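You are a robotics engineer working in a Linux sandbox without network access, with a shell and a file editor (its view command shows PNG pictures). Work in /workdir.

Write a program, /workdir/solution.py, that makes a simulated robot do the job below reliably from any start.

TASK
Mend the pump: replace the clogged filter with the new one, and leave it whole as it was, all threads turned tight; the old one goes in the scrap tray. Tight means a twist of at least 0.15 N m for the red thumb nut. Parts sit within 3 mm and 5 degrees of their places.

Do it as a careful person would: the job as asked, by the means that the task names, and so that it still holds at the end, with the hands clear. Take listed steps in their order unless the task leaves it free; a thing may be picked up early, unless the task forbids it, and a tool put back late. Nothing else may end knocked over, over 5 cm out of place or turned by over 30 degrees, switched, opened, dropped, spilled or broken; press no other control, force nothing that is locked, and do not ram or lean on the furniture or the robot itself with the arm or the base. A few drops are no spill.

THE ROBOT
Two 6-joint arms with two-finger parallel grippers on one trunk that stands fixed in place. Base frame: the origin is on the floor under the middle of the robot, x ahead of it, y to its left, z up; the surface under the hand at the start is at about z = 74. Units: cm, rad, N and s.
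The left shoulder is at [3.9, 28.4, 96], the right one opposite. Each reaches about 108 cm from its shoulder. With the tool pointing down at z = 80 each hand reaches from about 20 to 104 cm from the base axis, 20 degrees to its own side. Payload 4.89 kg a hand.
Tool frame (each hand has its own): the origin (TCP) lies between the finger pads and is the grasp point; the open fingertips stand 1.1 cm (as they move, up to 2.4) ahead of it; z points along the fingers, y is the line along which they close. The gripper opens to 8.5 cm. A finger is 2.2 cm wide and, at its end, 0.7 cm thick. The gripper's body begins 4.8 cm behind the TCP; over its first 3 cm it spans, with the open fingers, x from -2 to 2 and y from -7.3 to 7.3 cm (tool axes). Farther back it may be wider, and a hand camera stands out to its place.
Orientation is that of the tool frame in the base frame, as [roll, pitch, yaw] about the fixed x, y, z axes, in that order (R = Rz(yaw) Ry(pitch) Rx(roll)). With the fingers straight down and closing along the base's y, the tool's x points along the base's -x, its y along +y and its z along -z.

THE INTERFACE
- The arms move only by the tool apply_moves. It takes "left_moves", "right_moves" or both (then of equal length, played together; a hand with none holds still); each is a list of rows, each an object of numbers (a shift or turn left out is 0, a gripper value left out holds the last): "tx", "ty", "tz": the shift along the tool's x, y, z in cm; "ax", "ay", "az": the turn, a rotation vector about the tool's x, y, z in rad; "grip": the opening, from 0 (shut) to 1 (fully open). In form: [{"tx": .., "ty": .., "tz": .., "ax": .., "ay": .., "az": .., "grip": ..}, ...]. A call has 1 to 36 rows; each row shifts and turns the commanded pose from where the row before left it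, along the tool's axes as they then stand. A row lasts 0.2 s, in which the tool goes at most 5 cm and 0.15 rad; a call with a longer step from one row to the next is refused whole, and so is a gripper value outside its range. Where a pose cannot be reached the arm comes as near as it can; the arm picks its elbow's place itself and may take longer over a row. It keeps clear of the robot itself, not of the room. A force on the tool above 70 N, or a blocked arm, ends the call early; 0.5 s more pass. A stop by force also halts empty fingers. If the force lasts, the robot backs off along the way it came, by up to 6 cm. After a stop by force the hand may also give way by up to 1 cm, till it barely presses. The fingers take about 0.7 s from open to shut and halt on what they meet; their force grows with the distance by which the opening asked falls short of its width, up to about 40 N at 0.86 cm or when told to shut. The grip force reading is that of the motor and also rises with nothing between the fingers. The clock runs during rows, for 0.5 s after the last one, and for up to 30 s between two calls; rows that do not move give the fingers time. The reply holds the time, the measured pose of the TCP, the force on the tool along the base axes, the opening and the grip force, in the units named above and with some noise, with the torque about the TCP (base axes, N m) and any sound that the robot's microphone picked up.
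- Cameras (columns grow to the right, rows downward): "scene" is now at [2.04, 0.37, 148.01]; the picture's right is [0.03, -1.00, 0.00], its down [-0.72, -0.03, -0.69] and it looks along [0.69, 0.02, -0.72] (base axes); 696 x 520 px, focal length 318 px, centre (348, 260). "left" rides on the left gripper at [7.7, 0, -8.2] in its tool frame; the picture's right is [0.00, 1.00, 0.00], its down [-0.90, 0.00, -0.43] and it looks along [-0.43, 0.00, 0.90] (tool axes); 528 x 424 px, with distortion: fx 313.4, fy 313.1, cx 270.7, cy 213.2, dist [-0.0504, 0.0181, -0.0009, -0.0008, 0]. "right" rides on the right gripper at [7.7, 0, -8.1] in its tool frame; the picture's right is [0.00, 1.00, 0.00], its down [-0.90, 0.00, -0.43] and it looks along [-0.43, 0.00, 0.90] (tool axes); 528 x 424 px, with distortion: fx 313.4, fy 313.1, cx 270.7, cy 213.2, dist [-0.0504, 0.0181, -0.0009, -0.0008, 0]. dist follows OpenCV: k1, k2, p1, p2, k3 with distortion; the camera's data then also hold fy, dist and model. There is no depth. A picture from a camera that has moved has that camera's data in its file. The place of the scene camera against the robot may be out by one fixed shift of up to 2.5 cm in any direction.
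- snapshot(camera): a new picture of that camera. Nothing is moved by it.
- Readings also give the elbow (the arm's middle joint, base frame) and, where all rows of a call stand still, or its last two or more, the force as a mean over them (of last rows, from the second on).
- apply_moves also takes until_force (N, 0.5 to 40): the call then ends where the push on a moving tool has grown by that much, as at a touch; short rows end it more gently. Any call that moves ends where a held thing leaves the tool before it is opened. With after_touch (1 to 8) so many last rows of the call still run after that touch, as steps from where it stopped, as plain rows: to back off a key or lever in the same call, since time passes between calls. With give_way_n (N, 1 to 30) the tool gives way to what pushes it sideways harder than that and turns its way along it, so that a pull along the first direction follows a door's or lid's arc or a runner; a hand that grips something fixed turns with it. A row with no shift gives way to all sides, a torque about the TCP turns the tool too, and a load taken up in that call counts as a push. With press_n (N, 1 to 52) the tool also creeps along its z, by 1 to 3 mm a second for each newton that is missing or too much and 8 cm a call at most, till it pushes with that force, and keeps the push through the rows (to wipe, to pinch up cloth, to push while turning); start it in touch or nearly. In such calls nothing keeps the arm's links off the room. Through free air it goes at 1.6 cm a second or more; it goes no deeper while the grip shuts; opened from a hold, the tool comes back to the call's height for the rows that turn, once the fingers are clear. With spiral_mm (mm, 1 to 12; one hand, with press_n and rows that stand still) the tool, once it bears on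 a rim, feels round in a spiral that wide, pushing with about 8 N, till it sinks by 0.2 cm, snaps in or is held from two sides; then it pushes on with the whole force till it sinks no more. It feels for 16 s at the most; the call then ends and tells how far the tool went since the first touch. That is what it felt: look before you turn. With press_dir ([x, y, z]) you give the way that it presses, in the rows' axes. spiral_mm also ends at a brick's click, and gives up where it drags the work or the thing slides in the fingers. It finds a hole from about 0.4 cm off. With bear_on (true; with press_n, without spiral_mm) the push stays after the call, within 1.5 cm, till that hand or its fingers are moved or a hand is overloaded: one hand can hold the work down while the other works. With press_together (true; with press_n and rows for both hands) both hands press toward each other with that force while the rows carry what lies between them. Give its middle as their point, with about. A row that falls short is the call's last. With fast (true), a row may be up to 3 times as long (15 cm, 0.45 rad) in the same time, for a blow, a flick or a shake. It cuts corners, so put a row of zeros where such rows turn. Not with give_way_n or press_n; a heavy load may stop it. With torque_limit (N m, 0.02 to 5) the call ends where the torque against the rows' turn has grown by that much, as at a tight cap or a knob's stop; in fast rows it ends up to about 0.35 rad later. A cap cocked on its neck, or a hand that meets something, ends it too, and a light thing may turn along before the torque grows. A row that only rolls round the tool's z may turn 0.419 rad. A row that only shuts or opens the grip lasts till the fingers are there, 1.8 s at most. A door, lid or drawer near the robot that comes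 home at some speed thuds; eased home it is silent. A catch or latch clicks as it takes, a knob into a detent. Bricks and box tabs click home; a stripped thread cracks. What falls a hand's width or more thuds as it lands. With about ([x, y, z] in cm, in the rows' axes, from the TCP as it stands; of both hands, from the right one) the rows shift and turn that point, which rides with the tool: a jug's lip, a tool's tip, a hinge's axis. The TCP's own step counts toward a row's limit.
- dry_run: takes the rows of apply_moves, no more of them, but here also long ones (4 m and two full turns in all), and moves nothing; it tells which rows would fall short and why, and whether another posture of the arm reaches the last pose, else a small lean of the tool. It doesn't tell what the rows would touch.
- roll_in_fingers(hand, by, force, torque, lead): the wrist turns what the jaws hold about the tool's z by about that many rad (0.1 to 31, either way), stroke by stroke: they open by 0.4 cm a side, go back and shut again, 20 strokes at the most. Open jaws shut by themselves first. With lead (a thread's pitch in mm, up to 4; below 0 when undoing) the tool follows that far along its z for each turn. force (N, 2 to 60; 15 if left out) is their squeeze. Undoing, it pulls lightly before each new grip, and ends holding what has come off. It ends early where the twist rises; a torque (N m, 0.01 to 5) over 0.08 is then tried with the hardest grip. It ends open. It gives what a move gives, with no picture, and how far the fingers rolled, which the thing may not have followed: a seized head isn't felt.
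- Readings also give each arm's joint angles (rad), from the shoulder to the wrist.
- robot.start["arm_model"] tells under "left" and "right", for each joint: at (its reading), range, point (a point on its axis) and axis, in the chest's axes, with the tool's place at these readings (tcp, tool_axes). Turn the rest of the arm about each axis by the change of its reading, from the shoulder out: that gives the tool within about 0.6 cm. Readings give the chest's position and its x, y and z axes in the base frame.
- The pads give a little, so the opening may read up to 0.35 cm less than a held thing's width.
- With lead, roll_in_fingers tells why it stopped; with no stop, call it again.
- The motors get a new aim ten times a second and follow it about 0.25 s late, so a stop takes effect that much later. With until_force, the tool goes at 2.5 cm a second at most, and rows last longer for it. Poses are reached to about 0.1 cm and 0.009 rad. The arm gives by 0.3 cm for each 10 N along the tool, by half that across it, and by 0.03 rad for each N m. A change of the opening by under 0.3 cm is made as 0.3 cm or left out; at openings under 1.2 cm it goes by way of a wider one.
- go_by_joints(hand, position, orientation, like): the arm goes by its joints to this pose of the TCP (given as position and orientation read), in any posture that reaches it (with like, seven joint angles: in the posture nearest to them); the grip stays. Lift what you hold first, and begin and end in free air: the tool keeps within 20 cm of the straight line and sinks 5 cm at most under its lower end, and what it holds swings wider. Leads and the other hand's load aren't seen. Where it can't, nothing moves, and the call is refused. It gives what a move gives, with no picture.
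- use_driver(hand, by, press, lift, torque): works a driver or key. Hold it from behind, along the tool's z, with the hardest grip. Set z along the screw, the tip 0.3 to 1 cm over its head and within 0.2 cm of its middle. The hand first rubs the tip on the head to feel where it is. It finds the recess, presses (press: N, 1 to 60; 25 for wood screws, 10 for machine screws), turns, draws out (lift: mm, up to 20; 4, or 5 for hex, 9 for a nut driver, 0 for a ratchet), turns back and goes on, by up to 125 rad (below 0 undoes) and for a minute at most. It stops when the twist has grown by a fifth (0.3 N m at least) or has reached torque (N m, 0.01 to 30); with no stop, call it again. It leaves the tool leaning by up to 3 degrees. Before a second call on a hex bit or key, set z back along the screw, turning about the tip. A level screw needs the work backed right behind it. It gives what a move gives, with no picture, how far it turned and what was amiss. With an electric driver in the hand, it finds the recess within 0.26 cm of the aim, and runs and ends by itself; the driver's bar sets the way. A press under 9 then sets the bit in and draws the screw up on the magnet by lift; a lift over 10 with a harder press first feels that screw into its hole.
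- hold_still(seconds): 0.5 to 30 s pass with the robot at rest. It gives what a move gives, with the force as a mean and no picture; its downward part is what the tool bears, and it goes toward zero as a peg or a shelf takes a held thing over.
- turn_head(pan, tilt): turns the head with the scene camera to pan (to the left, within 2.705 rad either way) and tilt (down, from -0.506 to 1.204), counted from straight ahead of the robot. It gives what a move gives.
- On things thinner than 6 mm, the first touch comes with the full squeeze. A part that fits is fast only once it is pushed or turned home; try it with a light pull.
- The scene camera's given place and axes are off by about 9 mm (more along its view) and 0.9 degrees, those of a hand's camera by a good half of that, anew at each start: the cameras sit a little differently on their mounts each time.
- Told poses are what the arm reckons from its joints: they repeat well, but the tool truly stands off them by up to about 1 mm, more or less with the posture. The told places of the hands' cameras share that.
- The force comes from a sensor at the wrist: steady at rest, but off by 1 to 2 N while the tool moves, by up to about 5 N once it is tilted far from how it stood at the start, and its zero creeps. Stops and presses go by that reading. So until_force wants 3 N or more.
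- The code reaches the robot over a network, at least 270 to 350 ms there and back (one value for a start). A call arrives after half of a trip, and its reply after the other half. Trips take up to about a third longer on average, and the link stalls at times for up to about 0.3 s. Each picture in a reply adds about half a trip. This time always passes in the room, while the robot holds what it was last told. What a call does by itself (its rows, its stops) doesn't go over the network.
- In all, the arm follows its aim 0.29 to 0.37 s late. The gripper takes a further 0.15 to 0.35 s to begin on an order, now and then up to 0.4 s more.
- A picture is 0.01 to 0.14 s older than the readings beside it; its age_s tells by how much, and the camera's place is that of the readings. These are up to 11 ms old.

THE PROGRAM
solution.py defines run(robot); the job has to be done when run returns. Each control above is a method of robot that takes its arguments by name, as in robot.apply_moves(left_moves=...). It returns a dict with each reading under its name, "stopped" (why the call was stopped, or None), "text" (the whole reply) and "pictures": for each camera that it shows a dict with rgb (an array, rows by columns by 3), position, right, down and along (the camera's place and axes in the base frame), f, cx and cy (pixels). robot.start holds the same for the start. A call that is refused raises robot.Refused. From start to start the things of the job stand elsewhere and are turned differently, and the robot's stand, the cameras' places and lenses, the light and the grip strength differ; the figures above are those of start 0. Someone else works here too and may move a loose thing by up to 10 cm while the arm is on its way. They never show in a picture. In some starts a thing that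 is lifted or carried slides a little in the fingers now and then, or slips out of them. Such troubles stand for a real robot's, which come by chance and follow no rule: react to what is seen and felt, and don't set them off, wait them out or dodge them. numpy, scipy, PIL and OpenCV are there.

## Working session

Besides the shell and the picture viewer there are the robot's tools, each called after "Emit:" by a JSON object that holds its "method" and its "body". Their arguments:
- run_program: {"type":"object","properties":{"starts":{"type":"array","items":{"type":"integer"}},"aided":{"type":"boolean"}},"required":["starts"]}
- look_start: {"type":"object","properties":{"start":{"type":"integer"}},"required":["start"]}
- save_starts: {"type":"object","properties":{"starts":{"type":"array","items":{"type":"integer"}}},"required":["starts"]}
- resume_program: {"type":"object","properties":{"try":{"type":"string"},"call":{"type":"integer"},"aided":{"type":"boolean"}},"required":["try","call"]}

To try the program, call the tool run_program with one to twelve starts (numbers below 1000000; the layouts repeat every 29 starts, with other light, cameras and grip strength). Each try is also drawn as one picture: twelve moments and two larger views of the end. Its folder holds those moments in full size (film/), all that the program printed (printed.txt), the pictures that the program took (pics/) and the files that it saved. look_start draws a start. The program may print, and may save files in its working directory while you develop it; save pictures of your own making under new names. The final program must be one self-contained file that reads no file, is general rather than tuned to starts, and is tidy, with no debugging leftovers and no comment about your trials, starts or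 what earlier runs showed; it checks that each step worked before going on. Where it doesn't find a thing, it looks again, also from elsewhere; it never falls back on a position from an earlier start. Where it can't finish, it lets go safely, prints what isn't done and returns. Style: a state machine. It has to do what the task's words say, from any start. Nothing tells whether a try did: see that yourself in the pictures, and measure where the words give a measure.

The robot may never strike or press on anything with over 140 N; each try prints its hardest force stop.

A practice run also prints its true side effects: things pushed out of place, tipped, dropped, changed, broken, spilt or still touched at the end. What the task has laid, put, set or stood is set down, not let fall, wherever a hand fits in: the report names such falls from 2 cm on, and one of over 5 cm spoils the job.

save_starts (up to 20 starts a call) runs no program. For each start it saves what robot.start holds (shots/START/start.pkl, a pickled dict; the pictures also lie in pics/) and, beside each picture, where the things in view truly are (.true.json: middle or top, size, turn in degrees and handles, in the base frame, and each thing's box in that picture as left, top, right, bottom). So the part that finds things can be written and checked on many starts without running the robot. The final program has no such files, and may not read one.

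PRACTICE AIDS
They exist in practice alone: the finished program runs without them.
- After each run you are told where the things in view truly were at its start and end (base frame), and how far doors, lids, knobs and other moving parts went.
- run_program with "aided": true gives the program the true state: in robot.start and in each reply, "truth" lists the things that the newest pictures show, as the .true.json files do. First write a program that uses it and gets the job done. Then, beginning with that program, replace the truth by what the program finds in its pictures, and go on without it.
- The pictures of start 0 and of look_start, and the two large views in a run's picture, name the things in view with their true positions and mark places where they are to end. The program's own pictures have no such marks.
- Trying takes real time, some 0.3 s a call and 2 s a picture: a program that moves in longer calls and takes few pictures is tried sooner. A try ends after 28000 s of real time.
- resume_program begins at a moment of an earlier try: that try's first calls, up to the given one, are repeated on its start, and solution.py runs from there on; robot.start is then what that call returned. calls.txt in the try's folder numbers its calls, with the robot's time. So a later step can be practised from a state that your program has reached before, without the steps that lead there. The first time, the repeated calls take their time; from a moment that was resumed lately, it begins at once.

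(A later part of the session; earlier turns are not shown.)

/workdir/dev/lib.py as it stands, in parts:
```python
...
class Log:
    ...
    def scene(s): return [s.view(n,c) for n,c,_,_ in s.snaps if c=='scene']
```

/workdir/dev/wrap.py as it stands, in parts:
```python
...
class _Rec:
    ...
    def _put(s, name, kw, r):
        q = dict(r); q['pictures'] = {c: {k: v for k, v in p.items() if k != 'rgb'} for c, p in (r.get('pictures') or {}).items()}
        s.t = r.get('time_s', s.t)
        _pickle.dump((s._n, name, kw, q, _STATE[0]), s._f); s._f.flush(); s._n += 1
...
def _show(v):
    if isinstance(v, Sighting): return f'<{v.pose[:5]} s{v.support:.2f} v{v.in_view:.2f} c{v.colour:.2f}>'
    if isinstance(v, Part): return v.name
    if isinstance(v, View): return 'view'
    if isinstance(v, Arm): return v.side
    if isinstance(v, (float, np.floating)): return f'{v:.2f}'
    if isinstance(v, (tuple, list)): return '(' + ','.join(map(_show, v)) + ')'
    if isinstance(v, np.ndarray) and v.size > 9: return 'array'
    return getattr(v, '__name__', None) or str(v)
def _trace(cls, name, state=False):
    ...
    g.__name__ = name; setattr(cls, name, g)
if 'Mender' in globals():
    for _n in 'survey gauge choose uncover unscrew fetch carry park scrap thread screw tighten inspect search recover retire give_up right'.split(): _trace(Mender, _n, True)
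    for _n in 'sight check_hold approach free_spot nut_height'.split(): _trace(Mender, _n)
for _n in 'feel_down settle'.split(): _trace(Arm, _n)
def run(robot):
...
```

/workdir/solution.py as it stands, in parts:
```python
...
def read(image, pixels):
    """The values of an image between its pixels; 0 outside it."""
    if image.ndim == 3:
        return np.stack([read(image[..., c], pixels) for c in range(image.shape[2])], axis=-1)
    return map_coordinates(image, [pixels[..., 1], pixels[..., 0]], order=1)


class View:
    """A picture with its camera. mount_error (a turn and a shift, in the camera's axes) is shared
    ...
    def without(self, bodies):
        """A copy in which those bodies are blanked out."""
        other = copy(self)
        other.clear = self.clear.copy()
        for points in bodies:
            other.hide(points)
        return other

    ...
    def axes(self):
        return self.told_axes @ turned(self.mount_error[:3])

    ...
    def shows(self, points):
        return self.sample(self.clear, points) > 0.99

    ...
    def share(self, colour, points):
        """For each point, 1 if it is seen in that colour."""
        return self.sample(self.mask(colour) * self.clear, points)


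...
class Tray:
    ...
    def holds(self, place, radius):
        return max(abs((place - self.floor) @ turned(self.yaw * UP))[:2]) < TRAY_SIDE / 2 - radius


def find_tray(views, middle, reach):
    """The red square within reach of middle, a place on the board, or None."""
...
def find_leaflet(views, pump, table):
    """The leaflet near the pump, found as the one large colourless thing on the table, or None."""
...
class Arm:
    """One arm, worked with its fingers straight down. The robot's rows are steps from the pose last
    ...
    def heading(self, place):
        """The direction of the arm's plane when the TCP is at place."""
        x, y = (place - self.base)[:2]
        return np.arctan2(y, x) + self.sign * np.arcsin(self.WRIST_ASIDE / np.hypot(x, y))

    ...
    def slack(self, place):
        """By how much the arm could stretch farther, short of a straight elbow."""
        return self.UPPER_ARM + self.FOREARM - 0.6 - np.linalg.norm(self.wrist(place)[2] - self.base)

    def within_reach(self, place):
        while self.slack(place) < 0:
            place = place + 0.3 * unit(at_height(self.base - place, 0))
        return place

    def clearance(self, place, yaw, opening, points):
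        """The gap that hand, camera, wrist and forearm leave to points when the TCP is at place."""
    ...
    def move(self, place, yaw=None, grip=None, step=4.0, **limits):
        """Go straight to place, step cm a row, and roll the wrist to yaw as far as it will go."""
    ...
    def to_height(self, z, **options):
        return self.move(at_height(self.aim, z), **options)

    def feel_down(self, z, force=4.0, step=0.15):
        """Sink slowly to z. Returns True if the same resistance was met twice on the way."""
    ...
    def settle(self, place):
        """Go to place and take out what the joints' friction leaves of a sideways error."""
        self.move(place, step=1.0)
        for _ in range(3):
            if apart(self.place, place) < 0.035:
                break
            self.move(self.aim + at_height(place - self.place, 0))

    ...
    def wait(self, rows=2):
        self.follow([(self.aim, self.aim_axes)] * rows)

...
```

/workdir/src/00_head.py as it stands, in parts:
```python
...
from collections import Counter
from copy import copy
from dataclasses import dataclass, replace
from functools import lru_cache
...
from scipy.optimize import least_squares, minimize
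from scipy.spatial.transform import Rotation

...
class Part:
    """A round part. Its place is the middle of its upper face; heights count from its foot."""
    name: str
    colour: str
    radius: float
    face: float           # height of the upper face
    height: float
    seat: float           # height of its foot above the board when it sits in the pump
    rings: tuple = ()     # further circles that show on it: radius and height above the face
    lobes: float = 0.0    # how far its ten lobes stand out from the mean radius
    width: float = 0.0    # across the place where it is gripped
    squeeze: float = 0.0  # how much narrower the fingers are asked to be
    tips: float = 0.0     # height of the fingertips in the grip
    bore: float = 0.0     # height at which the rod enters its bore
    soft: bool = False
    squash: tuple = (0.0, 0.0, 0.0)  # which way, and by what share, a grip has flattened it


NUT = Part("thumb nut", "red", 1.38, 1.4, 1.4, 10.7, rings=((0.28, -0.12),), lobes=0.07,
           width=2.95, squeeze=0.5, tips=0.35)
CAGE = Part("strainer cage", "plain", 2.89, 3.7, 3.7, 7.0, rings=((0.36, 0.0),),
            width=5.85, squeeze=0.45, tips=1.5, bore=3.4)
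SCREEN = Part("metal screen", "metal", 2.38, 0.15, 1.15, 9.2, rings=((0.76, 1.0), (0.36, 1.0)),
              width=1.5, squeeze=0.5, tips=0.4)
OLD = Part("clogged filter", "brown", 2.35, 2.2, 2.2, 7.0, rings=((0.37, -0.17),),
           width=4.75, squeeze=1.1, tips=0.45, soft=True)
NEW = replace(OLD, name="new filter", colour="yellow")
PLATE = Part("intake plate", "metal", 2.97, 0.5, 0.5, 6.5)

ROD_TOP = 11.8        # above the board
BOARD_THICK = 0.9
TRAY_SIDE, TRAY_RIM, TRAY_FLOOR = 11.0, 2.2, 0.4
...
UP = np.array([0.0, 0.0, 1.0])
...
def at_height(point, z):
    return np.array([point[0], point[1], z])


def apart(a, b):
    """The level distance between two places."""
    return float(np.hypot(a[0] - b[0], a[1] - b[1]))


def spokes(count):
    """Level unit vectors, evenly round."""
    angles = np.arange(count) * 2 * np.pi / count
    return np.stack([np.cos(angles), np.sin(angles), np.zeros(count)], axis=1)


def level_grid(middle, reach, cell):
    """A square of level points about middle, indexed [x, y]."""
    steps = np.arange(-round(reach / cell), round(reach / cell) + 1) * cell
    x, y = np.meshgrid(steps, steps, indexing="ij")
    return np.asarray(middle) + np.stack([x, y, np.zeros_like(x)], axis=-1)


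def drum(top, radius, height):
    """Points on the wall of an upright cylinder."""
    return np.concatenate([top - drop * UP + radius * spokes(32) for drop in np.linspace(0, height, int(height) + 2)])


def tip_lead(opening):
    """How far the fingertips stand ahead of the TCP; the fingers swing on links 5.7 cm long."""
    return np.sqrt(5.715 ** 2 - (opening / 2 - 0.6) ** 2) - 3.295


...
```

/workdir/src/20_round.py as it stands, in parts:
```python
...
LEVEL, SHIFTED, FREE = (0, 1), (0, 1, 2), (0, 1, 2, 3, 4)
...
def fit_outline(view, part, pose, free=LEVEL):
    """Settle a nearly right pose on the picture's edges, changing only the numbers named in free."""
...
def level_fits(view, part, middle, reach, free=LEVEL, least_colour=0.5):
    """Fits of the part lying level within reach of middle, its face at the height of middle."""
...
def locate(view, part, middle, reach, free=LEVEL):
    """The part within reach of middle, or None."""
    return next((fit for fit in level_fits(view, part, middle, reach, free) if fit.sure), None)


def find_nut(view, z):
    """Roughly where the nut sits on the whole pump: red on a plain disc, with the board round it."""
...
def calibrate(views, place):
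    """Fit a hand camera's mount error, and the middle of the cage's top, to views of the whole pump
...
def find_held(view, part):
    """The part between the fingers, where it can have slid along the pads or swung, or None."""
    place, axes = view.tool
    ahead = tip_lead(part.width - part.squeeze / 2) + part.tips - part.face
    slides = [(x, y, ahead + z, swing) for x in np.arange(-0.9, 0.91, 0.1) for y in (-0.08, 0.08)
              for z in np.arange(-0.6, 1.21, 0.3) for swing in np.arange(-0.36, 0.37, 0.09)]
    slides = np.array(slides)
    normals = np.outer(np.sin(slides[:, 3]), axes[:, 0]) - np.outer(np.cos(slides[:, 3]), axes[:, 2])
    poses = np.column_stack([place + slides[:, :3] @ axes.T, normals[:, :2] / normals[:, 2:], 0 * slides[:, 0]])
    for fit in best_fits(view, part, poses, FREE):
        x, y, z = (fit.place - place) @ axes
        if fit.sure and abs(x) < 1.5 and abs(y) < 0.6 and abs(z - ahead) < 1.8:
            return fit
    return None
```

```bash
cd /workdir; cat > src/50_mender.py <<'E'
# ---------------------------------------------------------------- what is known of the bench

class Bench:
    """Where things were last seen."""

    def __init__(self):
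        self.pump = np.array([0.0, 0.0, TABLE + BOARD_THICK])  # where the rod's axis meets the board
        self.stack = [OLD, SCREEN, CAGE, NUT]                  # what is on the rod, from the bottom
        self.loose = {}                                        # the sightings of parts that lie about
        self.tray = self.leaflet = None
        self.overhead = []                                     # views of the whole board

    @property
    def board(self):
        return self.pump[2]

    @property
    def scrapped(self):
        return bool(self.tray and OLD in self.loose and self.tray.holds(self.loose[OLD].place, OLD.radius - 0.5))

    def seat(self, part):
        return self.pump + (part.seat + part.face) * UP

    def place_of(self, part):
        return self.seat(part) if part in self.stack else self.loose[part].place

    def bodies(self, but=None):
        """Points on each thing that stands on the table."""
        bodies = [drum(self.pump + 6.2 * UP, 6.1, 6.2), drum(self.pump + NUT.seat * UP, 3.0, 4.5)]
        bodies = [] if but in self.stack else bodies
        bodies += [thing.points() for thing in (self.leaflet, self.tray) if thing]
        return bodies + [drum(seen.place + (part.height - part.face) * UP, part.radius, part.height)
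                         for part, seen in self.loose.items() if part != but]

    def obstacles(self, but=None):
        return np.concatenate([self.pump[None], *self.bodies(but)])

    def unobstructed(self, view):
        """The view without the leaflet, whose drawings look like the parts."""
        return view.without([self.leaflet.points()] if self.leaflet else [])

    def sight(self, view, part, near, reach):
        """Look for a loose part on the board, on the table or in the tray, and note where it is."""
        view, floors = self.unobstructed(view), [self.board, self.board - BOARD_THICK]
        if self.tray and self.tray.holds(near, 0) and reach < TRAY_SIDE:
            floors = [self.tray.floor[2]]
        best = None
        for floor in floors:
            for level in level_fits(view, part, at_height(near, floor + part.face), reach):
                tilted = fit_outline(view, part, level.pose, FREE)
                seen = tilted if tilted.tilt > 0.1 and tilted.support > level.support + 0.08 else level
                taken = [self.pump] + [other.place for name, other in self.loose.items() if name != part]
                if seen.sure and min(apart(seen.place, place) for place in taken) > 2.5:
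                    best = seen if not best or seen.support > best.support + 0.03 else best
        if best:
            self.loose[part] = best
        return best

    def refresh(self, view, but=None):
        """Follow loose parts that are no longer where the view should show them."""
        for part, seen in list(self.loose.items()):
            face = seen.place + 0.7 * part.radius * spokes(16)
            if part != but and view.shows(face).all() and view.share(part.colour, face).mean() < 0.6:
                self.sight(view, part, seen.place, STRAY)

    def free_spots(self, radius):
        """Places on the bare board with room for the fingers round a part, the nearest to the pump first."""
        cell = 1.0
        grid = level_grid(self.pump, 30, cell)
        bare = np.max([view.share("teal", grid) for view in self.overhead], axis=0)
        disc = (np.linalg.norm(level_grid(np.zeros(3), radius + 2, cell), axis=-1) <= radius + 2).astype(np.float32)
        spots = grid[cv2.filter2D(bare, -1, disc / disc.sum(), borderType=cv2.BORDER_CONSTANT) > 0.97]
        spots = spots[cKDTree(self.obstacles()[:, :2]).query(spots[:, :2])[0] > radius + 3]
        return spots[np.argsort(np.linalg.norm(spots - self.pump, axis=1))]


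@dataclass
class Hold:
    """How a part sits in the fingers: its place and axis in the tool's frame."""
    taken: np.ndarray     # as it lay when the fingers closed
    first: np.ndarray     # as the hand's camera saw it then
    now: np.ndarray


# ---------------------------------------------------------------- the state machine

class Mender:
    CRUISE, HIGH, REST = 17.0, 30.0, 34.0   # heights of the TCP above the board
    STROKE = 1.8 * np.pi                    # nine lobes, so that the pads meet the same flats again
    TIGHT = 0.15

    def __init__(self, robot):
        self.robot, self.bench = robot, Bench()
        self.arms = [Arm(robot, side) for side in ("left", "right")]
        self.arm = self.main = self.arms[0]   # the arm at work, and the one that does the fine work
        self.scene = None
        self.part = self.hold = None
        self.nut_seat = None                  # the height at which the seated nut shows
        self.twist = 0.0
        self.visits = Counter()

    def run(self):
        state = self.survey
        while state:
            self.visits[state, self.part] += 1
            if self.visits[state, self.part] > (24 if state in (self.screw, self.unscrew) else 10):
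                state = self.give_up
            try:
                state = state()
            except Slipped:
                state = self.carry if self.hold else self.back_off
            except (Blocked, self.robot.Refused):
                state = self.back_off

    # ---- states: getting to know the bench

    def survey(self):
        """Find the pump roughly and pick the arm on the side away from the tray, where the spare lies."""
        bench = self.bench
        for arm in self.arms:
            self.rest(arm)
        self.scene = self.scene_view()
        for view in self.overviews(skip_scene=self.visits[self.survey, None] > 1):
            nut = find_nut(view, TABLE + BOARD_THICK + ROD_TOP)
            if nut is not None:
                bench.pump = nut - ROD_TOP * UP
                tray = find_tray([view], bench.pump, 35)
                middle = bench.pump + 0.5 * (bench.pump - tray.floor) if tray else bench.pump
                self.main = max(self.arms, key=lambda arm: arm.slack(middle))
                self.use(self.main)
                return self.gauge
        return self.give_up

    def gauge(self):
        """Calibrate the main hand's camera on the pump, and feel for the height of the cage."""
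        arm, bench, views = self.arm, self.bench, []
        top = bench.seat(CAGE)
        arm.mount_error[:] = 0
        for height, yaws in ((self.HIGH, (-2.1, 0.0, 2.1)), (self.CRUISE, (2.1, 0.0, -2.1))):
            for yaw in yaws:
                arm.move(arm.within_reach(top + (height - NUT.seat) * UP), yaw, Arm.WIDE)
                views.append(arm.look())
            top = calibrate(views, top)
            if top is None:
                return self.survey
        lead = tip_lead(NUT.opening)
        arm.move(top + (lead + 2.6) * UP, grip=NUT.opening)
        if not arm.feel_down(top[2] + lead - 2.6):
            return self.survey
        bench.pump = at_height(top, arm.place[2] - lead - NUT.seat)
        arm.mount_error[3:] += (bench.seat(CAGE) - top) @ views[0].told_axes
        arm.to_height(arm.aim[2] + NUT.tips)
        bench.overhead = views[:3]
        return self.take_stock

    def take_stock(self):
        """Find the leaflet, the tray and the new filter in the views from above."""
        bench, views = self.bench, list(self.bench.overhead)
        nut = find_nut(self.scene, bench.board + ROD_TOP)
        if nut is not None and apart(nut, bench.pump) < 8:
            self.scene.mount_error[3:] += at_height(bench.pump - nut, 0) @ self.scene.told_axes
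            views.append(self.scene)
        bench.leaflet = find_leaflet(views, bench.pump, bench.board - BOARD_THICK)
        bench.tray = find_tray([bench.unobstructed(view) for view in bench.overhead], bench.pump, 40)
        any(bench.sight(view, NEW, bench.pump, 45) for view in bench.overhead)
        return self.choose

    def search(self):
        """Look over the table from several places for the tray and the parts that are missing."""
        bench = self.bench
        if not self.hold:
            self.use(self.main)
        for aside, yaw in ((0, 0), (0, 3), (20, 3), (20, 0), (-20, 0), (-20, -3)):
            self.travel(self.arm.within_reach(bench.pump + [0, aside * self.arm.sign, self.HIGH]), yaw)
            view = self.look()
            bench.tray = bench.tray or find_tray([bench.unobstructed(view)], bench.pump, 45)
            for part in self.missing():
                if part.seat >= self.bench.stack[-1].seat if bench.stack else True:
                    pass
                bench.sight(view, part, bench.pump, 50)
            if bench.tray and not self.missing():
                return self.carry if self.hold else self.choose
        return self.give_up

    def choose(self):
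        """Name the next part to move."""
        bench = self.bench
        if self.missing() or not bench.tray:
            return self.search
        if OLD in bench.stack:
            self.part = bench.stack[-1]
            return self.unscrew if self.part is NUT else self.fetch
        if NUT in bench.stack:
            return self.screw
        self.part = WHOLE[len(bench.stack)] if bench.scrapped else OLD
        return self.fetch

    # ---- states: moving a part

    def fetch(self):
        """Look at the part from above and from close by, and grip it."""
        part, bench = self.part, self.bench
        place = bench.place_of(part)
        arm, yaw, gap = self.approach(part, place)
        if gap < 0.1:
            return self.uncover
        self.use(arm)
        if not arm.mount_error.any():
            return self.align_helper
        self.travel(at_height(place, bench.board + self.CRUISE), yaw, part.opening)
        for reach in (STRAY, 1.0):
            view = arm.look()
            bench.refresh(view, but=part)
            seen = locate(view, part, place, 0.5) if part in bench.stack else bench.sight(view, part, place, reach)
            if not seen and part in bench.stack:
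                break
            if not seen:
                del bench.loose[part]
                return self.search
            if apart(seen.place, place) > 1.5:
                return self.fetch
            place = seen.place
            arm.move(place + (part.height - part.face + 1.0 + tip_lead(part.opening)) * UP)
        z = place[2] + part.grip_height
        if arm.feel_down(z, step=0.4):
            if arm.place[2] > z + 0.6:
                return self.back_off
            arm.to_height(arm.aim[2] + 0.4)
        return self.carry if self.close_on(place, seen.axis if seen else UP) else self.back_off

    def align_helper(self):
        """Set the second hand's camera by what it sees of the pump."""
        arm, bench = self.arm, self.bench
        part = bench.stack[-1] if bench.stack else PLATE
        self.travel(bench.pump + self.CRUISE * UP, np.sin(self.visits[self.align_helper, self.part] - 1), Arm.WIDE)
        view = arm.look()
        fits = [locate(view, part, bench.seat(part) + rise * UP, 2.5, SHIFTED) for rise in (0, -1, 1)]
        if not any(fits):
            return self.align_helper
        seen = max(filter(None, fits), key=lambda fit: fit.support)
        arm.mount_error[3:] += (bench.seat(part) - seen.place) @ view.told_axes
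        return self.fetch

    def carry(self):
        """Lift the part, see that it has come along, and send it on its way."""
        arm, part, bench = self.arm, self.part, self.bench
        arm.to_height(max(arm.aim[2], bench.board + self.CRUISE), step=1.0 if part in bench.stack else 3.0)
        bench.loose.pop(part, None)
        if part in bench.stack:
            bench.stack.remove(part)
        if not self.check_hold():
            return self.lost
        if part is OLD:
            return self.scrap
        return self.park if OLD in bench.stack or arm is not self.main or self.askew() else self.thread

    def park(self):
        """Set the part down on a bare spot of the board."""
        arm, part = self.arm, self.part
        spot = self.free_spot()
        if spot is None:
            return self.give_up
        self.travel(spot + self.CRUISE * UP, arm.yaw)
        view = self.check_hold()
        if not view:
            return self.lost
        self.bench.refresh(view)
        room = np.concatenate([spot + radius * spokes(24) for radius in np.arange(1, part.radius + 2.5, 0.5)])
        if sum(view.share(colour, room).mean() for colour in ("red", "brown", "yellow")) > 0.02:
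            self.bench.overhead = [old.without([room]) for old in self.bench.overhead]
            return self.park
        return self.set_down(self.bench.board)

    def scrap(self):
        """Set the clogged filter down in the middle of the tray."""
        arm, bench = self.arm, self.bench
        floor = bench.tray.floor
        above = arm.within_reach(at_height(floor, bench.board + self.CRUISE))
        yaw, gap = self.best_yaw(arm, OLD, floor + OLD.face * UP)
        if apart(above, floor) > 1.2 or gap < 0.3:
            return self.park
        self.travel(above, yaw)
        view = self.check_hold()
        if not view:
            return self.lost
        bench.tray = find_tray([bench.unobstructed(view)], at_height(floor, bench.board), STRAY)
        if not bench.tray:
            return self.search
        return self.set_down(floor[2]) if apart(bench.tray.floor, floor) < 1.0 else self.scrap

    def thread(self):
        """Lower the part over the rod to its seat; where it catches, try a little to each side."""
        arm, part, bench = self.arm, self.part, self.bench
        self.travel(bench.pump + self.CRUISE * UP, 1.5 if part is NUT and arm.yaw < 0 else arm.yaw)
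        entry = bench.pump + (ROD_TOP + 0.3) * UP
        goal = bench.board + (ROD_TOP - NUT_SINKS if part is NUT else part.seat)
        for aside in [np.zeros(3), *(0.13 * spokes(4)), *(0.26 * spokes(6))]:
            if not self.check_hold():
                return self.lost
            if self.askew():
                break
            arm.move(at_height(entry + aside - self.held(part.bore), arm.aim[2]))
            arm.settle(entry + aside - self.held(part.bore))
            z = goal - self.held(0)[2]
            arm.feel_down(z - 0.25, 4.0 if part.soft else 6.0, 0.2)
            if arm.place[2] < z + 0.22:
                return self.seat
            arm.to_height(entry[2] - self.held(part.bore)[2])
        arm.to_height(bench.board + self.CRUISE)
        return self.park

    def seat(self):
        """Let go of the part on the rod, the nut after its first turn, and see that it sits right."""
        arm, part, bench = self.arm, self.part, self.bench
        if part is NUT:
            arm.screw(arm.heading(arm.aim) - self.STROKE / 2 - arm.yaw, 0.25, torque_limit=0.2)
        self.let_go()
        bench.stack.append(part)
        if part is NUT:
            return self.screw
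        arm.to_height(bench.seat(NUT)[2] + 2.0)
        seen = locate(arm.look(), part, bench.seat(part), 0.4, FREE)
        self.note(seen)
        return self.choose

    def note(self, seen):
        return seen

    def lost(self):
        """The part is not in the fingers: see whether it is on the rod, else search for it."""
        arm, part, bench = self.arm, self.part, self.bench
        self.hold = None
        self.travel(bench.pump + self.CRUISE * UP, arm.yaw, Arm.WIDE)
        if locate(arm.look(), part, bench.seat(part), 0.5, SHIFTED):
            bench.stack.append(part)
        return self.choose

    def uncover(self):
        return self.give_up

    # ---- states: the nut

    def unscrew(self):
        """One stroke that undoes the nut; once it should be free, a light pull tells whether it is."""
        arm, strokes = self.arm, self.visits[self.unscrew, NUT]
        rise = self.straddle_nut(-self.STROKE / 2)
        if rise is None:
            return self.back_off
        unloaded = arm.push
        arm.grip(0.0 if rise < 0.05 else NUT.width - NUT.squeeze)
        arm.screw(self.STROKE)
        if rise < NUT_TRAVEL - 0.08 and strokes < 8:
            return self.unscrew
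        arm.to_height(arm.aim[2] + 0.35, step=0.1)
        arm.wait()
        if arm.push < unloaded - 2.0:
            arm.to_height(arm.aim[2] - 0.35, step=0.1)
            return self.unscrew
        return self.carry if self.close_on(arm.place - NUT.grip_height * UP, UP) else self.unscrew

    def screw(self):
        """One stroke that runs the nut down, slowly where it may meet the cage."""
        arm = self.arm
        rise = self.straddle_nut(self.STROKE / 2)
        if rise is None:
            return self.back_off
        arm.grip(NUT.width - NUT.squeeze)
        if rise > 0.2:
            arm.screw(-self.STROKE, torque_limit=0.25)
            return self.screw
        return self.screw if arm.screw(-self.STROKE, 0.16, torque_limit=self.TIGHT) else self.tighten

    def tighten(self):
        """With the hardest grip, turn on in small steps till the wrist feels about twice the twist asked for."""
        arm = self.arm
        lobe = np.pi / 5
        arm.grip(NUT.opening)
        arm.move(arm.aim, arm.yaw + (arm.heading(arm.aim) + Arm.ROLL - arm.yaw) // lobe * lobe)
        unloaded = []
        for _ in range(4):
            arm.wait()
            unloaded.append(arm.twist)
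        arm.grip(0.0)
        twists = []
        while len(twists) < 30 and self.twist < 1.9 * self.TIGHT:
            arm.screw(-0.07)
            twists.append(arm.twist - np.mean(unloaded))
            self.twist = max(self.twist, sum(twists[-3:]) / 3)
            if len(twists) > 5 and self.twist < 0.4 * self.TIGHT:
                break
        arm.grip(NUT.opening)
        return self.inspect if self.twist > 1.3 * self.TIGHT else self.screw

    # ---- states: the end

    def inspect(self):
        """See that the nut sits as low as it did at first."""
        arm = self.arm
        rise = self.straddle_nut(arm.yaw - arm.heading(arm.aim))
        if rise is None or rise > 0.25:
            self.twist = 0.0
            return self.give_up
        return self.retire

    def retire(self):
        self.rest(self.arm)
        print(f"The pump is mended; the nut was tightened with {self.twist:.2f} N m.")

    def back_off(self):
        """Something was not as expected: go up, and begin the step again."""
        arm = self.arm
        if not self.hold and self.part:
            arm.grip(max(arm.opening, self.part.opening))
        arm.move(arm.within_reach(at_height(arm.aim, max(arm.aim[2] + 2, self.bench.board + self.CRUISE))))
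        return self.carry if self.hold else self.choose if self.bench.overhead else self.survey

    def give_up(self):
        """Set down what is held, clear the hands and tell what is left to do."""
        bench = self.bench
        with suppress(Blocked, Slipped, self.robot.Refused):
            if self.hold:
                spot = self.free_spot()
                if spot is not None:
                    self.travel(spot + self.CRUISE * UP, self.arm.yaw)
                self.arm.feel_down(bench.board - BOARD_THICK, step=0.4)
            if self.part:
                self.let_go()
            self.rest(self.arm)
        undone = [f"the {part.name} is not on the pump" for part in WHOLE if part not in bench.stack]
        if not bench.scrapped:
            undone.append("the clogged filter is not in the scrap tray")
        print("Not done:", "; ".join(undone + ["the nut is not known to be seated and tight"]))

    # ---- looking

    def scene_view(self):
        return View(self.robot.snapshot(camera="scene")["pictures"]["scene"], np.zeros(6))

    def overviews(self, skip_scene):
        """Views of the table: by the head, by each hand from high up, and by the head turned aside."""
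        if not skip_scene:
            yield self.scene
        for arm in self.arms:
            self.use(arm)
            arm.move(np.array([68.0, 10.0 * arm.sign, TABLE + BOARD_THICK + self.REST]), 0.0, Arm.WIDE)
            yield arm.look()
        for pan in (0.6, -0.6, 0.0):
            self.robot.turn_head(pan=pan, tilt=0.75)
            yield self.scene_view()

    def missing(self):
        known = [*self.bench.stack, *self.bench.loose, self.hold and self.part]
        return [part for part in (OLD, *WHOLE) if part not in known]

    def look(self):
        """A view by the working hand, with what it holds blanked out."""
        return self.without_held(self.arm.look())

    def without_held(self, view):
        if not self.hold:
            return view
        part = self.part
        return view.without([drum(self.arm.place + self.held(part.height), part.radius + 0.3, part.height)])

    def see_held(self, view):
        """The place and the axis, in the tool's frame, at which the view shows the held part, or None."""
        arm, part = self.arm, self.part
        if arm.opening < part.width - part.squeeze + 0.15 and not part.soft:
            return None
        if part.soft:
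            part = replace(part, squash=tuple(arm.axes[:, 1] * (1 - arm.opening / part.width)))
        seen = find_held(view, part)
        return seen and np.array([seen.place - arm.place, seen.axis]) @ arm.axes

    def check_hold(self):
        """Note how far the part has slid in the fingers. Returns the view, or None if the part is gone."""
        hold, view = self.hold, self.arm.look()
        seen = self.see_held(view)
        if seen is None:
            return None
        slide = seen - hold.first
        hold.now = hold.taken + slide * (np.abs(slide).max() > 0.1)
        return self.without_held(view)

    def held(self, height):
        """From the TCP to the point of the held part's axis at that height above its foot."""
        place, axis = self.hold.now @ self.arm.axes.T
        return place + (height - self.part.face) * axis

    def askew(self):
        place, axis = self.hold.now
        return abs(place[0]) > 0.6 or np.hypot(*axis[:2]) > 0.09

    # ---- choosing a way

    def best_yaw(self, arm, part, place):
        """The yaw, near the present one, that leaves room to reach down to a part at place, and the gap left."""
        points, grip = self.bench.obstacles(but=part), place + part.grip_height * UP
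        if arm.slack(grip + 3 * UP) < 0:
            return arm.yaw, -np.inf
        yaws = np.append(arm.yaw, arm.heading(grip) + np.linspace(-1, 1, 37) * (Arm.ROLL - 0.1))
        gaps = np.array([min(arm.clearance(grip + rise * UP, yaw, part.opening, points) for rise in (0, 2, 6))
                         for yaw in yaws])
        awkward = np.maximum(abs(yaws - arm.heading(grip)) - 2.4, 0)
        best = np.argmax(np.minimum(gaps, 3.0) - 0.1 * abs(yaws - arm.yaw) - 0.5 * awkward)
        return yaws[best], gaps[best]

    def approach(self, part, place):
        """The arm, the yaw and the gap for gripping a part: the main arm unless the other does better."""
        choices = []
        for arm in self.arms:
            yaw, gap = self.best_yaw(arm, part, place)
            merit = min(gap, 0.8) + 0.3 * (arm is self.main)
            if part is OLD and arm.slack(at_height(self.bench.tray.floor, self.bench.board + self.CRUISE)) < 0.5:
                merit -= 0.6
            choices.append((merit, (arm, yaw, gap)))
        return max(choices, key=lambda choice: choice[0])[1]

    def free_spot(self):
        """The nearest place on the board where the held part can be set down and taken up again."""
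        part, points = self.part, self.bench.obstacles()
        for spot in self.bench.free_spots(part.radius):
            grip = spot + (part.face + part.grip_height) * UP
            if (min(arm.slack(spot + self.CRUISE * UP) for arm in (self.arms if part is OLD else (self.arm, self.main))) > 1
                    and self.arm.clearance(grip, self.arm.yaw, part.opening, points) > 2.5):
                return spot
        return None

    # ---- moving

    def use(self, arm):
        if arm is not self.arm:
            self.rest(self.arm)
        self.arm = arm

    def rest(self, arm):
        """Take a hand up, over the leaflet and out to its side."""
        z = self.bench.board + self.REST
        if arm.aim[2] < self.bench.board + self.CRUISE:
            arm.to_height(self.bench.board + self.CRUISE)
        arm.move(arm.within_reach(at_height(arm.aim, max(z, arm.aim[2]))))
        arm.move(np.array([50.0, 42.0 * arm.sign, z]), 0.0, Arm.WIDE)

    def travel(self, place, yaw, grip=None):
        """Go up, over and down to place, at cruising height or as much higher as clears everything."""
        arm, points = self.arm, self.bench.obstacles()
        for z in self.bench.board + np.linspace(self.CRUISE, self.REST, 7):
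            start, end = (arm.within_reach(at_height(spot, max(z, spot[2]))) for spot in (arm.aim, place))
            if all(arm.clearance(spot, roll, arm.opening, points) > 2
                   for spot, roll in product(np.linspace(start, end, 8), np.linspace(arm.yaw, yaw, 5))):
                break
        if np.linalg.norm(start - arm.aim) > 0.1:
            arm.move(start)
        arm.move(end, yaw, grip)
        if np.linalg.norm(end - place) > 0.1:
            arm.move(arm.within_reach(place))

    def close_on(self, place, axis):
        """Grip the part that lies at place. Returns whether it is seen and felt between the fingers."""
        arm, part = self.arm, self.part
        with suppress(Slipped):  # a soft part's giving way can read as a slip
            arm.grip(part.width - part.squeeze)
        seen = self.see_held(arm.look())
        if seen is None:
            return False
        taken = np.array([place - arm.place, axis]) @ arm.axes * [1, 0, 1]  # the fingers centre it
        self.hold = Hold(taken, seen, taken)
        return True

    def let_go(self):
        self.hold = None
        self.arm.grip(self.part.opening)

    def set_down(self, floor):
        """Lower the held part till it stands, let go, and see where it lies. Returns the next state."""
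        arm, part, bench = self.arm, self.part, self.bench
        z = floor - self.held(0)[2] + part.radius * np.hypot(*self.hold.now[1, :2])
        arm.to_height(z + 3.0, step=3.0)
        if not arm.feel_down(z - 1.2, step=0.3) or arm.place[2] > z + 1.2:
            return self.back_off
        place = arm.place + self.held(part.face)
        self.let_go()
        arm.to_height(bench.board + self.CRUISE)
        bench.sight(arm.look(), part, place, 2.0)
        return self.choose

    def straddle_nut(self, roll):
        """Open the fingers round the nut, the wrist rolled by roll from its middle. Returns how far
        the nut has risen from its seat, or None if it is not seen."""
        arm, seat = self.arm, self.bench.seat(NUT)
        yaw = arm.heading(seat) + roll
        if apart(arm.aim, seat) > 0.5:
            self.travel(at_height(seat, self.bench.board + self.CRUISE), yaw)
        if abs(arm.opening - NUT.opening) > 0.3:
            arm.grip(NUT.opening)
        arm.move(at_height(seat, arm.aim[2]), yaw)
        guess = min(arm.place[2] - NUT.grip_height, seat[2] + NUT_TRAVEL)
        seen = locate(arm.look(), NUT, at_height(seat, guess), 0.5, SHIFTED)
        self.note(seen)
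        if not seen:
            return None
        self.nut_seat = self.nut_seat or seen.place[2]
        rise = seen.place[2] - self.nut_seat
        z = seat[2] + np.clip(rise, 0, NUT_TRAVEL) + NUT.grip_height
        if abs(z - arm.aim[2]) > 0.08:
            arm.to_height(z, step=0.5)
        return rise


def run(robot):
    Mender(robot).run()
E
python3 - <<'E'
p='/workdir/src/00_head.py'; s=open(p).read()
s=s.replace("from copy import copy\n","from contextlib import suppress\nfrom copy import copy\n").replace("from scipy.spatial.transform","from scipy.spatial import cKDTree\nfrom scipy.spatial.transform")
s=s.replace('''a grip has flattened it

''','''a grip has flattened it

    @property
    def opening(self):
        """How wide the fingers are when they go down round it."""
        return 1.1 * self.width + 1.2

    @property
    def grip_height(self):
        """Of the TCP above the face, in the grip."""
        return self.tips - self.face + tip_lead(self.width - self.soft * self.squeeze)

''')
s=s.replace('''ROD_TOP = 11.8        # above the board
''','''WHOLE = (NEW, SCREEN, CAGE, NUT)

TABLE = 74.0          # roughly; the true height is felt for
ROD_TOP = 11.8        # above the board
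NUT_TRAVEL = 0.6      # from its seat to where the thread lets go
NUT_SINKS = ROD_TOP - NUT.seat - NUT_TRAVEL
STRAY = 12.0          # how far from its last place a thing is looked for first
''').replace('''6.5)

WHOLE''','''6.5)
WHOLE''')
open(p,'w').write(s)
p='/workdir/src/20_round.py'; s=open(p).read()
s=s.replace("    ahead = tip_lead(part.width - part.squeeze / 2) + part.tips - part.face\n","    ahead = part.grip_height\n")
open(p,'w').write(s)
p='/workdir/src/50_mender.py'; s=open(p).read()
s=s.replace('''                if part.seat >= self.bench.stack[-1].seat if bench.stack else True:
                    pass
''','')
open(p,'w').write(s)
p='/workdir/dev/wrap.py'; s=open(p).read()
a=s.index("if 'Mender' in"); b=s.index("for _n in 'feel_down")
s=s[:a]+'''for _n in 'survey gauge take_stock choose uncover unscrew fetch align_helper carry park scrap thread seat lost screw tighten inspect search back_off retire give_up right'.split(): _trace(Mender, _n, True)
for _n in 'see_held approach free_spot straddle_nut note'.split(): _trace(Mender, _n)
_trace(Bench, 'sight')
'''+s[b:]
s=s.replace("    return getattr(v, '__name__', None) or str(v)","    if isinstance(v, np.ndarray): return str(v.ravel())\n    return getattr(v, '__name__', None) or str(v)")
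open(p,'w').write(s)
E
cat > mk.sh <<'E'
#!/bin/sh
cd /workdir; if [ "$1" = final ]; then cat src/*.py > solution.py; else cat src/*.py dev/wrap.py > solution.py; fi; python3 -c "import solution"
E
chmod +x mk.sh; ./mk.sh
```

```text
(no output)
```

Emit:
{"method": "run_program", "body": {"starts": [1,9], "aided": true}}

```text
start 1: the program ran to its end; ended at 389 s after 210 calls; force stops 0; side effects: none; picture: runs/012_start1/film.png
truly, at the start (base frame, cm): intake plate middle [70.5, -7.0, 81.5], turned 90.0 degrees; new filter middle [68.2, -26.8, 76.0], turned -150.0 degrees; strainer cage middle [70.5, -7.0, 83.7], turned 90.0 degrees; red thumb nut middle [70.5, -7.0, 86.3], turned 90.0 degrees; clogged filter middle [70.5, -7.0, 83.0], turned 90.0 degrees; scrap tray top [64.5, 13.5, 75.3], turned 90.0 degrees; scrap tray middle [64.5, 13.5, 76.0], turned 90.0 degrees; pump leaflet middle [42.7, -8.8, 87.3], turned 89.0 degrees; pump head middle [70.5, -5.6, 80.8], turned 90.0 degrees; pump board middle [70.5, -7.0, 75.8], turned 90.0 degrees
truly, at the end (base frame, cm): intake plate middle [70.6, -7.0, 81.5], turned 91.0 degrees; new filter middle [68.2, -26.8, 76.0], turned -150.0 degrees; metal screen middle [62.5, -20.9, 75.5], turned 90.0 degrees; strainer cage middle [79.5, -14.9, 76.7], turned 93.0 degrees; red thumb nut middle [80.6, 3.0, 75.6], turned -165.0 degrees; clogged filter middle [75.5, 8.0, 76.0], turned 82.0 degrees; scrap tray top [64.5, 13.5, 75.3], turned 90.0 degrees; yellow t-shirt middle [70.0, 48.1, 74.2], its own corners (two of the hem, then the upper outer ends) [[53.3, 25.0, 74.2], [86.6, 25.0, 74.2], [95.2, 59.6, 74.3], [44.8, 59.6, 74.3]], the middle of its top edge [70.0, 68.4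, 74.2], 100% lying open; pump leaflet middle [42.7, -8.8, 87.3], turned 89.0 degrees
Not done: the new filter is not on the pump; the metal screen is not on the pump; the strainer cage is not on the pump; the thumb nut is not on the pump; the clogged filter is not in the scrap tray; the nut is not known to be seated and tight

start 9: the program ran to its end; ended at 353 s after 205 calls; force stops 0; side effects: none; picture: runs/012_start9/film.png
truly, at the start (base frame, cm): intake plate middle [79.5, 2.0, 81.5], turned -90.0 degrees; new filter middle [82.0, 16.1, 76.0], turned 122.0 degrees; strainer cage middle [79.5, 2.0, 83.7], turned -90.0 degrees; red thumb nut middle [79.5, 2.0, 86.3], turned -90.0 degrees; clogged filter middle [79.5, 2.0, 83.0], turned -90.0 degrees; scrap tray top [85.5, -18.5, 75.3], turned -90.0 degrees; pump head middle [79.5, 0.5, 80.8], turned -90.0 degrees; scrap tray middle [85.5, -18.5, 76.0], turned -90.0 degrees
truly, at the end (base frame, cm): intake plate middle [79.5, 1.9, 81.5], turned -89.0 degrees; new filter middle [82.0, 16.1, 76.0], turned 122.0 degrees; metal screen middle [88.6, 20.8, 75.5], turned -90.0 degrees; strainer cage middle [73.3, -11.9, 76.7], turned -90.0 degrees; red thumb nut middle [73.5, 16.0, 75.6], turned 26.0 degrees; clogged filter middle [79.4, 2.0, 83.0], turned -84.0 degrees; scrap tray top [85.5, -18.5, 75.3], turned -90.0 degrees
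Not done: the new filter is not on the pump; the metal screen is not on the pump; the strainer cage is not on the pump; the thumb nut is not on the pump; the clogged filter is not in the scrap tray; the nut is not known to be seated and tight
```

```bash
cd /workdir; head -120 runs/012_start1/trace.txt | cut -c1-150; tail -1 runs/012_start1/trace.txt; echo; grep -n "clogged" runs/012_start9/trace.txt | head -3; grep -A22 -m1 "fetch:clogged" runs/012_start9/trace.txt | cut -c1-150
```

```text
#0 0s == survey:
#7 10s == gauge:
#22 38s    feel_down (84.46) -> True [70.57 -7.02 87.87]
#23 40s == take_stock:
#23 40s    sight (view,new filter,[70.56 -7.03 74.99],45) -> <[ 68.56 -26.54  77.19   0.     0.  ] s0.98 v1.00 c1.00>
#23 40s == choose:
#23 40s == unscrew:thumb nut
#25 43s    note (<[70.52 -7.05 87.    0.    0.  ] s0.89 v1.00 c1.00>) -> <[70.52 -7.05 87.    0.    0.  ] s0.89 v1.00 c1.00>
#26 45s    straddle_nut (-2.83) -> 0.00
#28 50s == unscrew:thumb nut
#31 56s    note (<[70.57 -7.02 87.1   0.    0.  ] s0.91 v1.00 c1.00>) -> <[70.57 -7.02 87.1   0.    0.  ] s0.91 v1.00 c1.00>
#31 56s    straddle_nut (-2.83) -> 0.10
#33 63s == unscrew:thumb nut
#36 69s    note (<[70.59 -7.04 87.24  0.    0.  ] s0.89 v1.00 c1.00>) -> <[70.59 -7.04 87.24  0.    0.  ] s0.89 v1.00 c1.00>
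#36 69s    straddle_nut (-2.83) -> 0.24
#38 76s == unscrew:thumb nut
#41 82s    note (<[70.61 -7.03 87.35  0.    0.  ] s0.86 v1.00 c1.00>) -> <[70.61 -7.03 87.35  0.    0.  ] s0.86 v1.00 c1.00>
#41 82s    straddle_nut (-2.83) -> 0.35
#43 88s == unscrew:thumb nut
#46 93s    note (<[70.6  -7.02 87.46  0.    0.  ] s0.86 v1.00 c1.00>) -> <[70.6  -7.02 87.46  0.    0.  ] s0.86 v1.00 c1.00>
#47 95s    straddle_nut (-2.83) -> 0.46
#49 102s == unscrew:thumb nut
#52 107s    note (<[70.59 -7.04 87.56  0.    0.  ] s0.90 v1.00 c1.00>) -> <[70.59 -7.04 87.56  0.    0.  ] s0.90 v1.00 c1.00>
#52 107s    straddle_nut (-2.83) -> 0.56
#57 119s == unscrew:thumb nut
#60 125s    note (<[70.64 -7.06 87.62  0.    0.  ] s0.92 v1.00 c1.00>) -> <[70.64 -7.06 87.62  0.    0.  ] s0.92 v1.00 c1.00>
#60 125s    straddle_nut (-2.83) -> 0.62
#66 136s    see_held (view) -> [-0.05 -0.03  1.75 -0.03 -0.02 -1.  ]
#66 136s == carry:thumb nut
#68 139s    see_held (view) -> [-0.   -0.03  1.75  0.02  0.   -1.  ]
#68 139s == park:thumb nut
#68 139s    free_spot () -> [80.56  2.97 74.99]
#70 142s    see_held (view) -> [ 0.    0.04  1.82  0.02  0.01 -1.  ]
#73 151s    feel_down (76.49) -> True [80.66  2.92 78.09]
#76 154s    sight (view,thumb nut,[80.66  2.92 76.79],2.00) -> <[80.65  2.94 76.39  0.    0.  ] s0.97 v1.00 c1.00>
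#76 154s == choose:thumb nut
#76 154s == fetch:strainer cage
#76 154s    approach (strainer cage,[70.56 -7.03 85.69]) -> (right,2.65,9.77)
#82 163s    feel_down (85.41) -> False [70.67 -7.15 85.34]
#84 166s    see_held (view) -> [-0.12 -0.03 -0.22  0.    0.   -1.  ]
#84 166s == carry:strainer cage
#85 169s    carry raised Slipped()
#85 169s == carry:strainer cage
#87 170s    see_held (view) -> None
#87 170s == lost:strainer cage
#89 173s == choose:strainer cage
#89 173s == fetch:strainer cage
#89 173s    approach (strainer cage,[70.56 -7.03 85.69]) -> (right,2.64,9.77)
#95 181s    feel_down (85.41) -> False [70.66 -7.01 85.39]
#97 184s    see_held (view) -> [-0.08 -0.03 -0.19  0.    0.01 -1.  ]
#97 184s == carry:strainer cage
#99 187s    see_held (view) -> [-0.07 -0.02 -0.2   0.01  0.01 -1.  ]
#99 187s == park:strainer cage
#99 187s    free_spot () -> [ 79.56 -15.03  74.99]
#101 190s    see_held (view) -> [-0.08 -0.06 -0.18  0.    0.01 -1.  ]
#104 198s    feel_down (77.20) -> True [ 79.58 -15.04  78.38]
#107 201s    sight (view,strainer cage,[ 79.59 -15.05  78.67],2.00) -> <[ 79.57 -14.96  78.69   0.     0.  ] s1.00 v1.00 c1.00>
#107 201s == choose:strainer cage
#107 201s == fetch:metal screen
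#107 201s    approach (metal screen,[70.56 -7.03 84.34]) -> (right,2.64,9.72)
#113 210s    feel_down (87.00) -> False [70.6  -7.04 86.98]
#115 212s    see_held (view) -> [-0.39 -0.09  3.21  0.03  0.03 -1.  ]
#115 212s == carry:metal screen
#117 215s    see_held (view) -> [-0.34 -0.07  3.13  0.02  0.03 -1.  ]
#117 215s == park:metal screen
#117 215s    free_spot () -> [ 62.56 -21.03  74.99]
#119 218s    see_held (view) -> [-0.34 -0.05  3.16  0.02 -0.   -1.  ]
#122 226s    feel_down (76.59) -> True [ 62.57 -21.    77.78]
#125 229s    sight (view,metal screen,[ 62.58 -21.01  75.13],2.00) -> <[ 62.32 -20.81  74.24   0.     0.  ] s0.89 v1.00 c1.00>
#125 229s == choose:metal screen
#125 229s == fetch:clogged filter
#125 229s    approach (clogged filter,[70.56 -7.03 84.19]) -> (right,2.64,8.57)
#131 239s    feel_down (84.72) -> False [70.59 -7.12 84.68]
#133 241s    see_held (view) -> [ 0.09  0.03 -0.07 -0.26  0.01 -0.96]
#133 241s == carry:clogged filter
#135 245s    see_held (view) -> [-0.07 -0.03  0.69  0.01  0.   -1.  ]
#135 245s == scrap:clogged filter
#137 248s    see_held (view) -> [-0.12  0.01  0.7  -0.01  0.02 -1.  ]
#139 255s    feel_down (78.44) -> False [64.24 13.69 78.38]
#139 255s == back_off:clogged filter
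#140 257s == carry:clogged filter
#142 258s    see_held (view) -> [-0.06 -0.04  0.69  0.01 -0.   -1.  ]
#142 258s == scrap:clogged filter
#144 260s    see_held (view) -> [-0.12 -0.03  0.64 -0.02  0.01 -1.  ]
#146 267s    feel_down (78.36) -> False [64.52 13.68 78.31]
#146 267s == back_off:clogged filter
#147 269s == carry:clogged filter
#149 270s    see_held (view) -> [-0.12 -0.    0.68 -0.02  0.01 -1.  ]
#149 270s == scrap:clogged filter
#151 273s    see_held (view) -> [-0.12  0.01  0.68 -0.02  0.01 -1.  ]
#153 280s    feel_down (78.40) -> False [64.58 13.61 78.35]
#153 280s == back_off:clogged filter
#154 281s == carry:clogged filter
#156 282s    see_held (view) -> [-0.11 -0.02  0.67 -0.02  0.01 -1.  ]
#156 282s == scrap:clogged filter
#158 285s    see_held (view) -> [-0.11 -0.02  0.67 -0.02  0.01 -1.  ]
#160 292s    feel_down (78.40) -> False [64.55 13.71 78.34]
#160 292s == back_off:clogged filter
#161 294s == carry:clogged filter
#163 295s    see_held (view) -> [-0.13 -0.03  0.67 -0.02  0.01 -1.  ]
#163 295s == scrap:clogged filter
#165 297s    see_held (view) -> [-0.13 -0.04  0.67 -0.02  0.01 -1.  ]
#167 304s    feel_down (78.39) -> False [64.56 13.65 78.36]
#167 304s == back_off:clogged filter
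#168 306s == carry:clogged filter
#170 307s    see_held (view) -> [-0.11 -0.03  0.66 -0.02  0.01 -1.  ]
#170 307s == scrap:clogged filter
#172 309s    see_held (view) -> [-0.11 -0.03  0.67 -0.02  0.01 -1.  ]
#174 316s    feel_down (78.39) -> False [64.53 13.6  78.36]
#174 316s == back_off:clogged filter
#175 318s == carry:clogged filter
#177 320s    see_held (view) -> [-0.13 -0.03  0.67 -0.02  0.01 -1.  ]
#177 320s == scrap:clogged filter
#179 322s    see_held (view) -> [-0.14 -0.02  0.67 -0.02  0.01 -1.  ]
#181 329s    feel_down (78.40) -> False [64.55 13.6  78.34]
#181 329s == back_off:clogged filter
#182 330s == carry:clogged filter
#184 332s    see_held (view) -> [-0.12 -0.01  0.64 -0.02  0.01 -1.  ]
#184 332s == scrap:clogged filter
#186 334s    see_held (view) -> [-0.12 -0.02  0.65 -0.02  0.01 -1.  ]
#210 389s end real 809 cpu 21

61:#106 208s == fetch:clogged filter
62:#106 208s    approach (clogged filter,[79.44  1.92 84.09]) -> (right,0.00,8.57)
63:#108 215s == align_helper:clogged filter
#106 208s == fetch:clogged filter
#106 208s    approach (clogged filter,[79.44  1.92 84.09]) -> (right,0.00,8.57)
#108 215s == align_helper:clogged filter
#110 218s == align_helper:clogged filter
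#112 221s == fetch:clogged filter
#112 221s    approach (clogged filter,[79.44  1.92 84.09]) -> (right,0.84,8.57)
#118 230s    feel_down (84.62) -> False [79.38  2.01 84.5 ]
#120 232s    see_held (view) -> None
#120 232s == back_off:clogged filter
#122 236s == choose:clogged filter
#122 236s == fetch:clogged filter
#122 236s    approach (clogged filter,[79.44  1.92 84.09]) -> (right,0.84,8.57)
#128 243s    feel_down (84.62) -> False [79.37  2.   84.47]
#130 245s    see_held (view) -> None
#130 245s == back_off:clogged filter
#132 249s == choose:clogged filter
#132 249s == fetch:clogged filter
#132 249s    approach (clogged filter,[79.44  1.92 84.09]) -> (right,0.84,8.57)
#138 257s    feel_down (84.62) -> False [79.37  2.01 84.43]
#140 259s    see_held (view) -> None
#140 259s == back_off:clogged filter
#142 263s == choose:clogged filter
#142 263s == fetch:clogged filter
```

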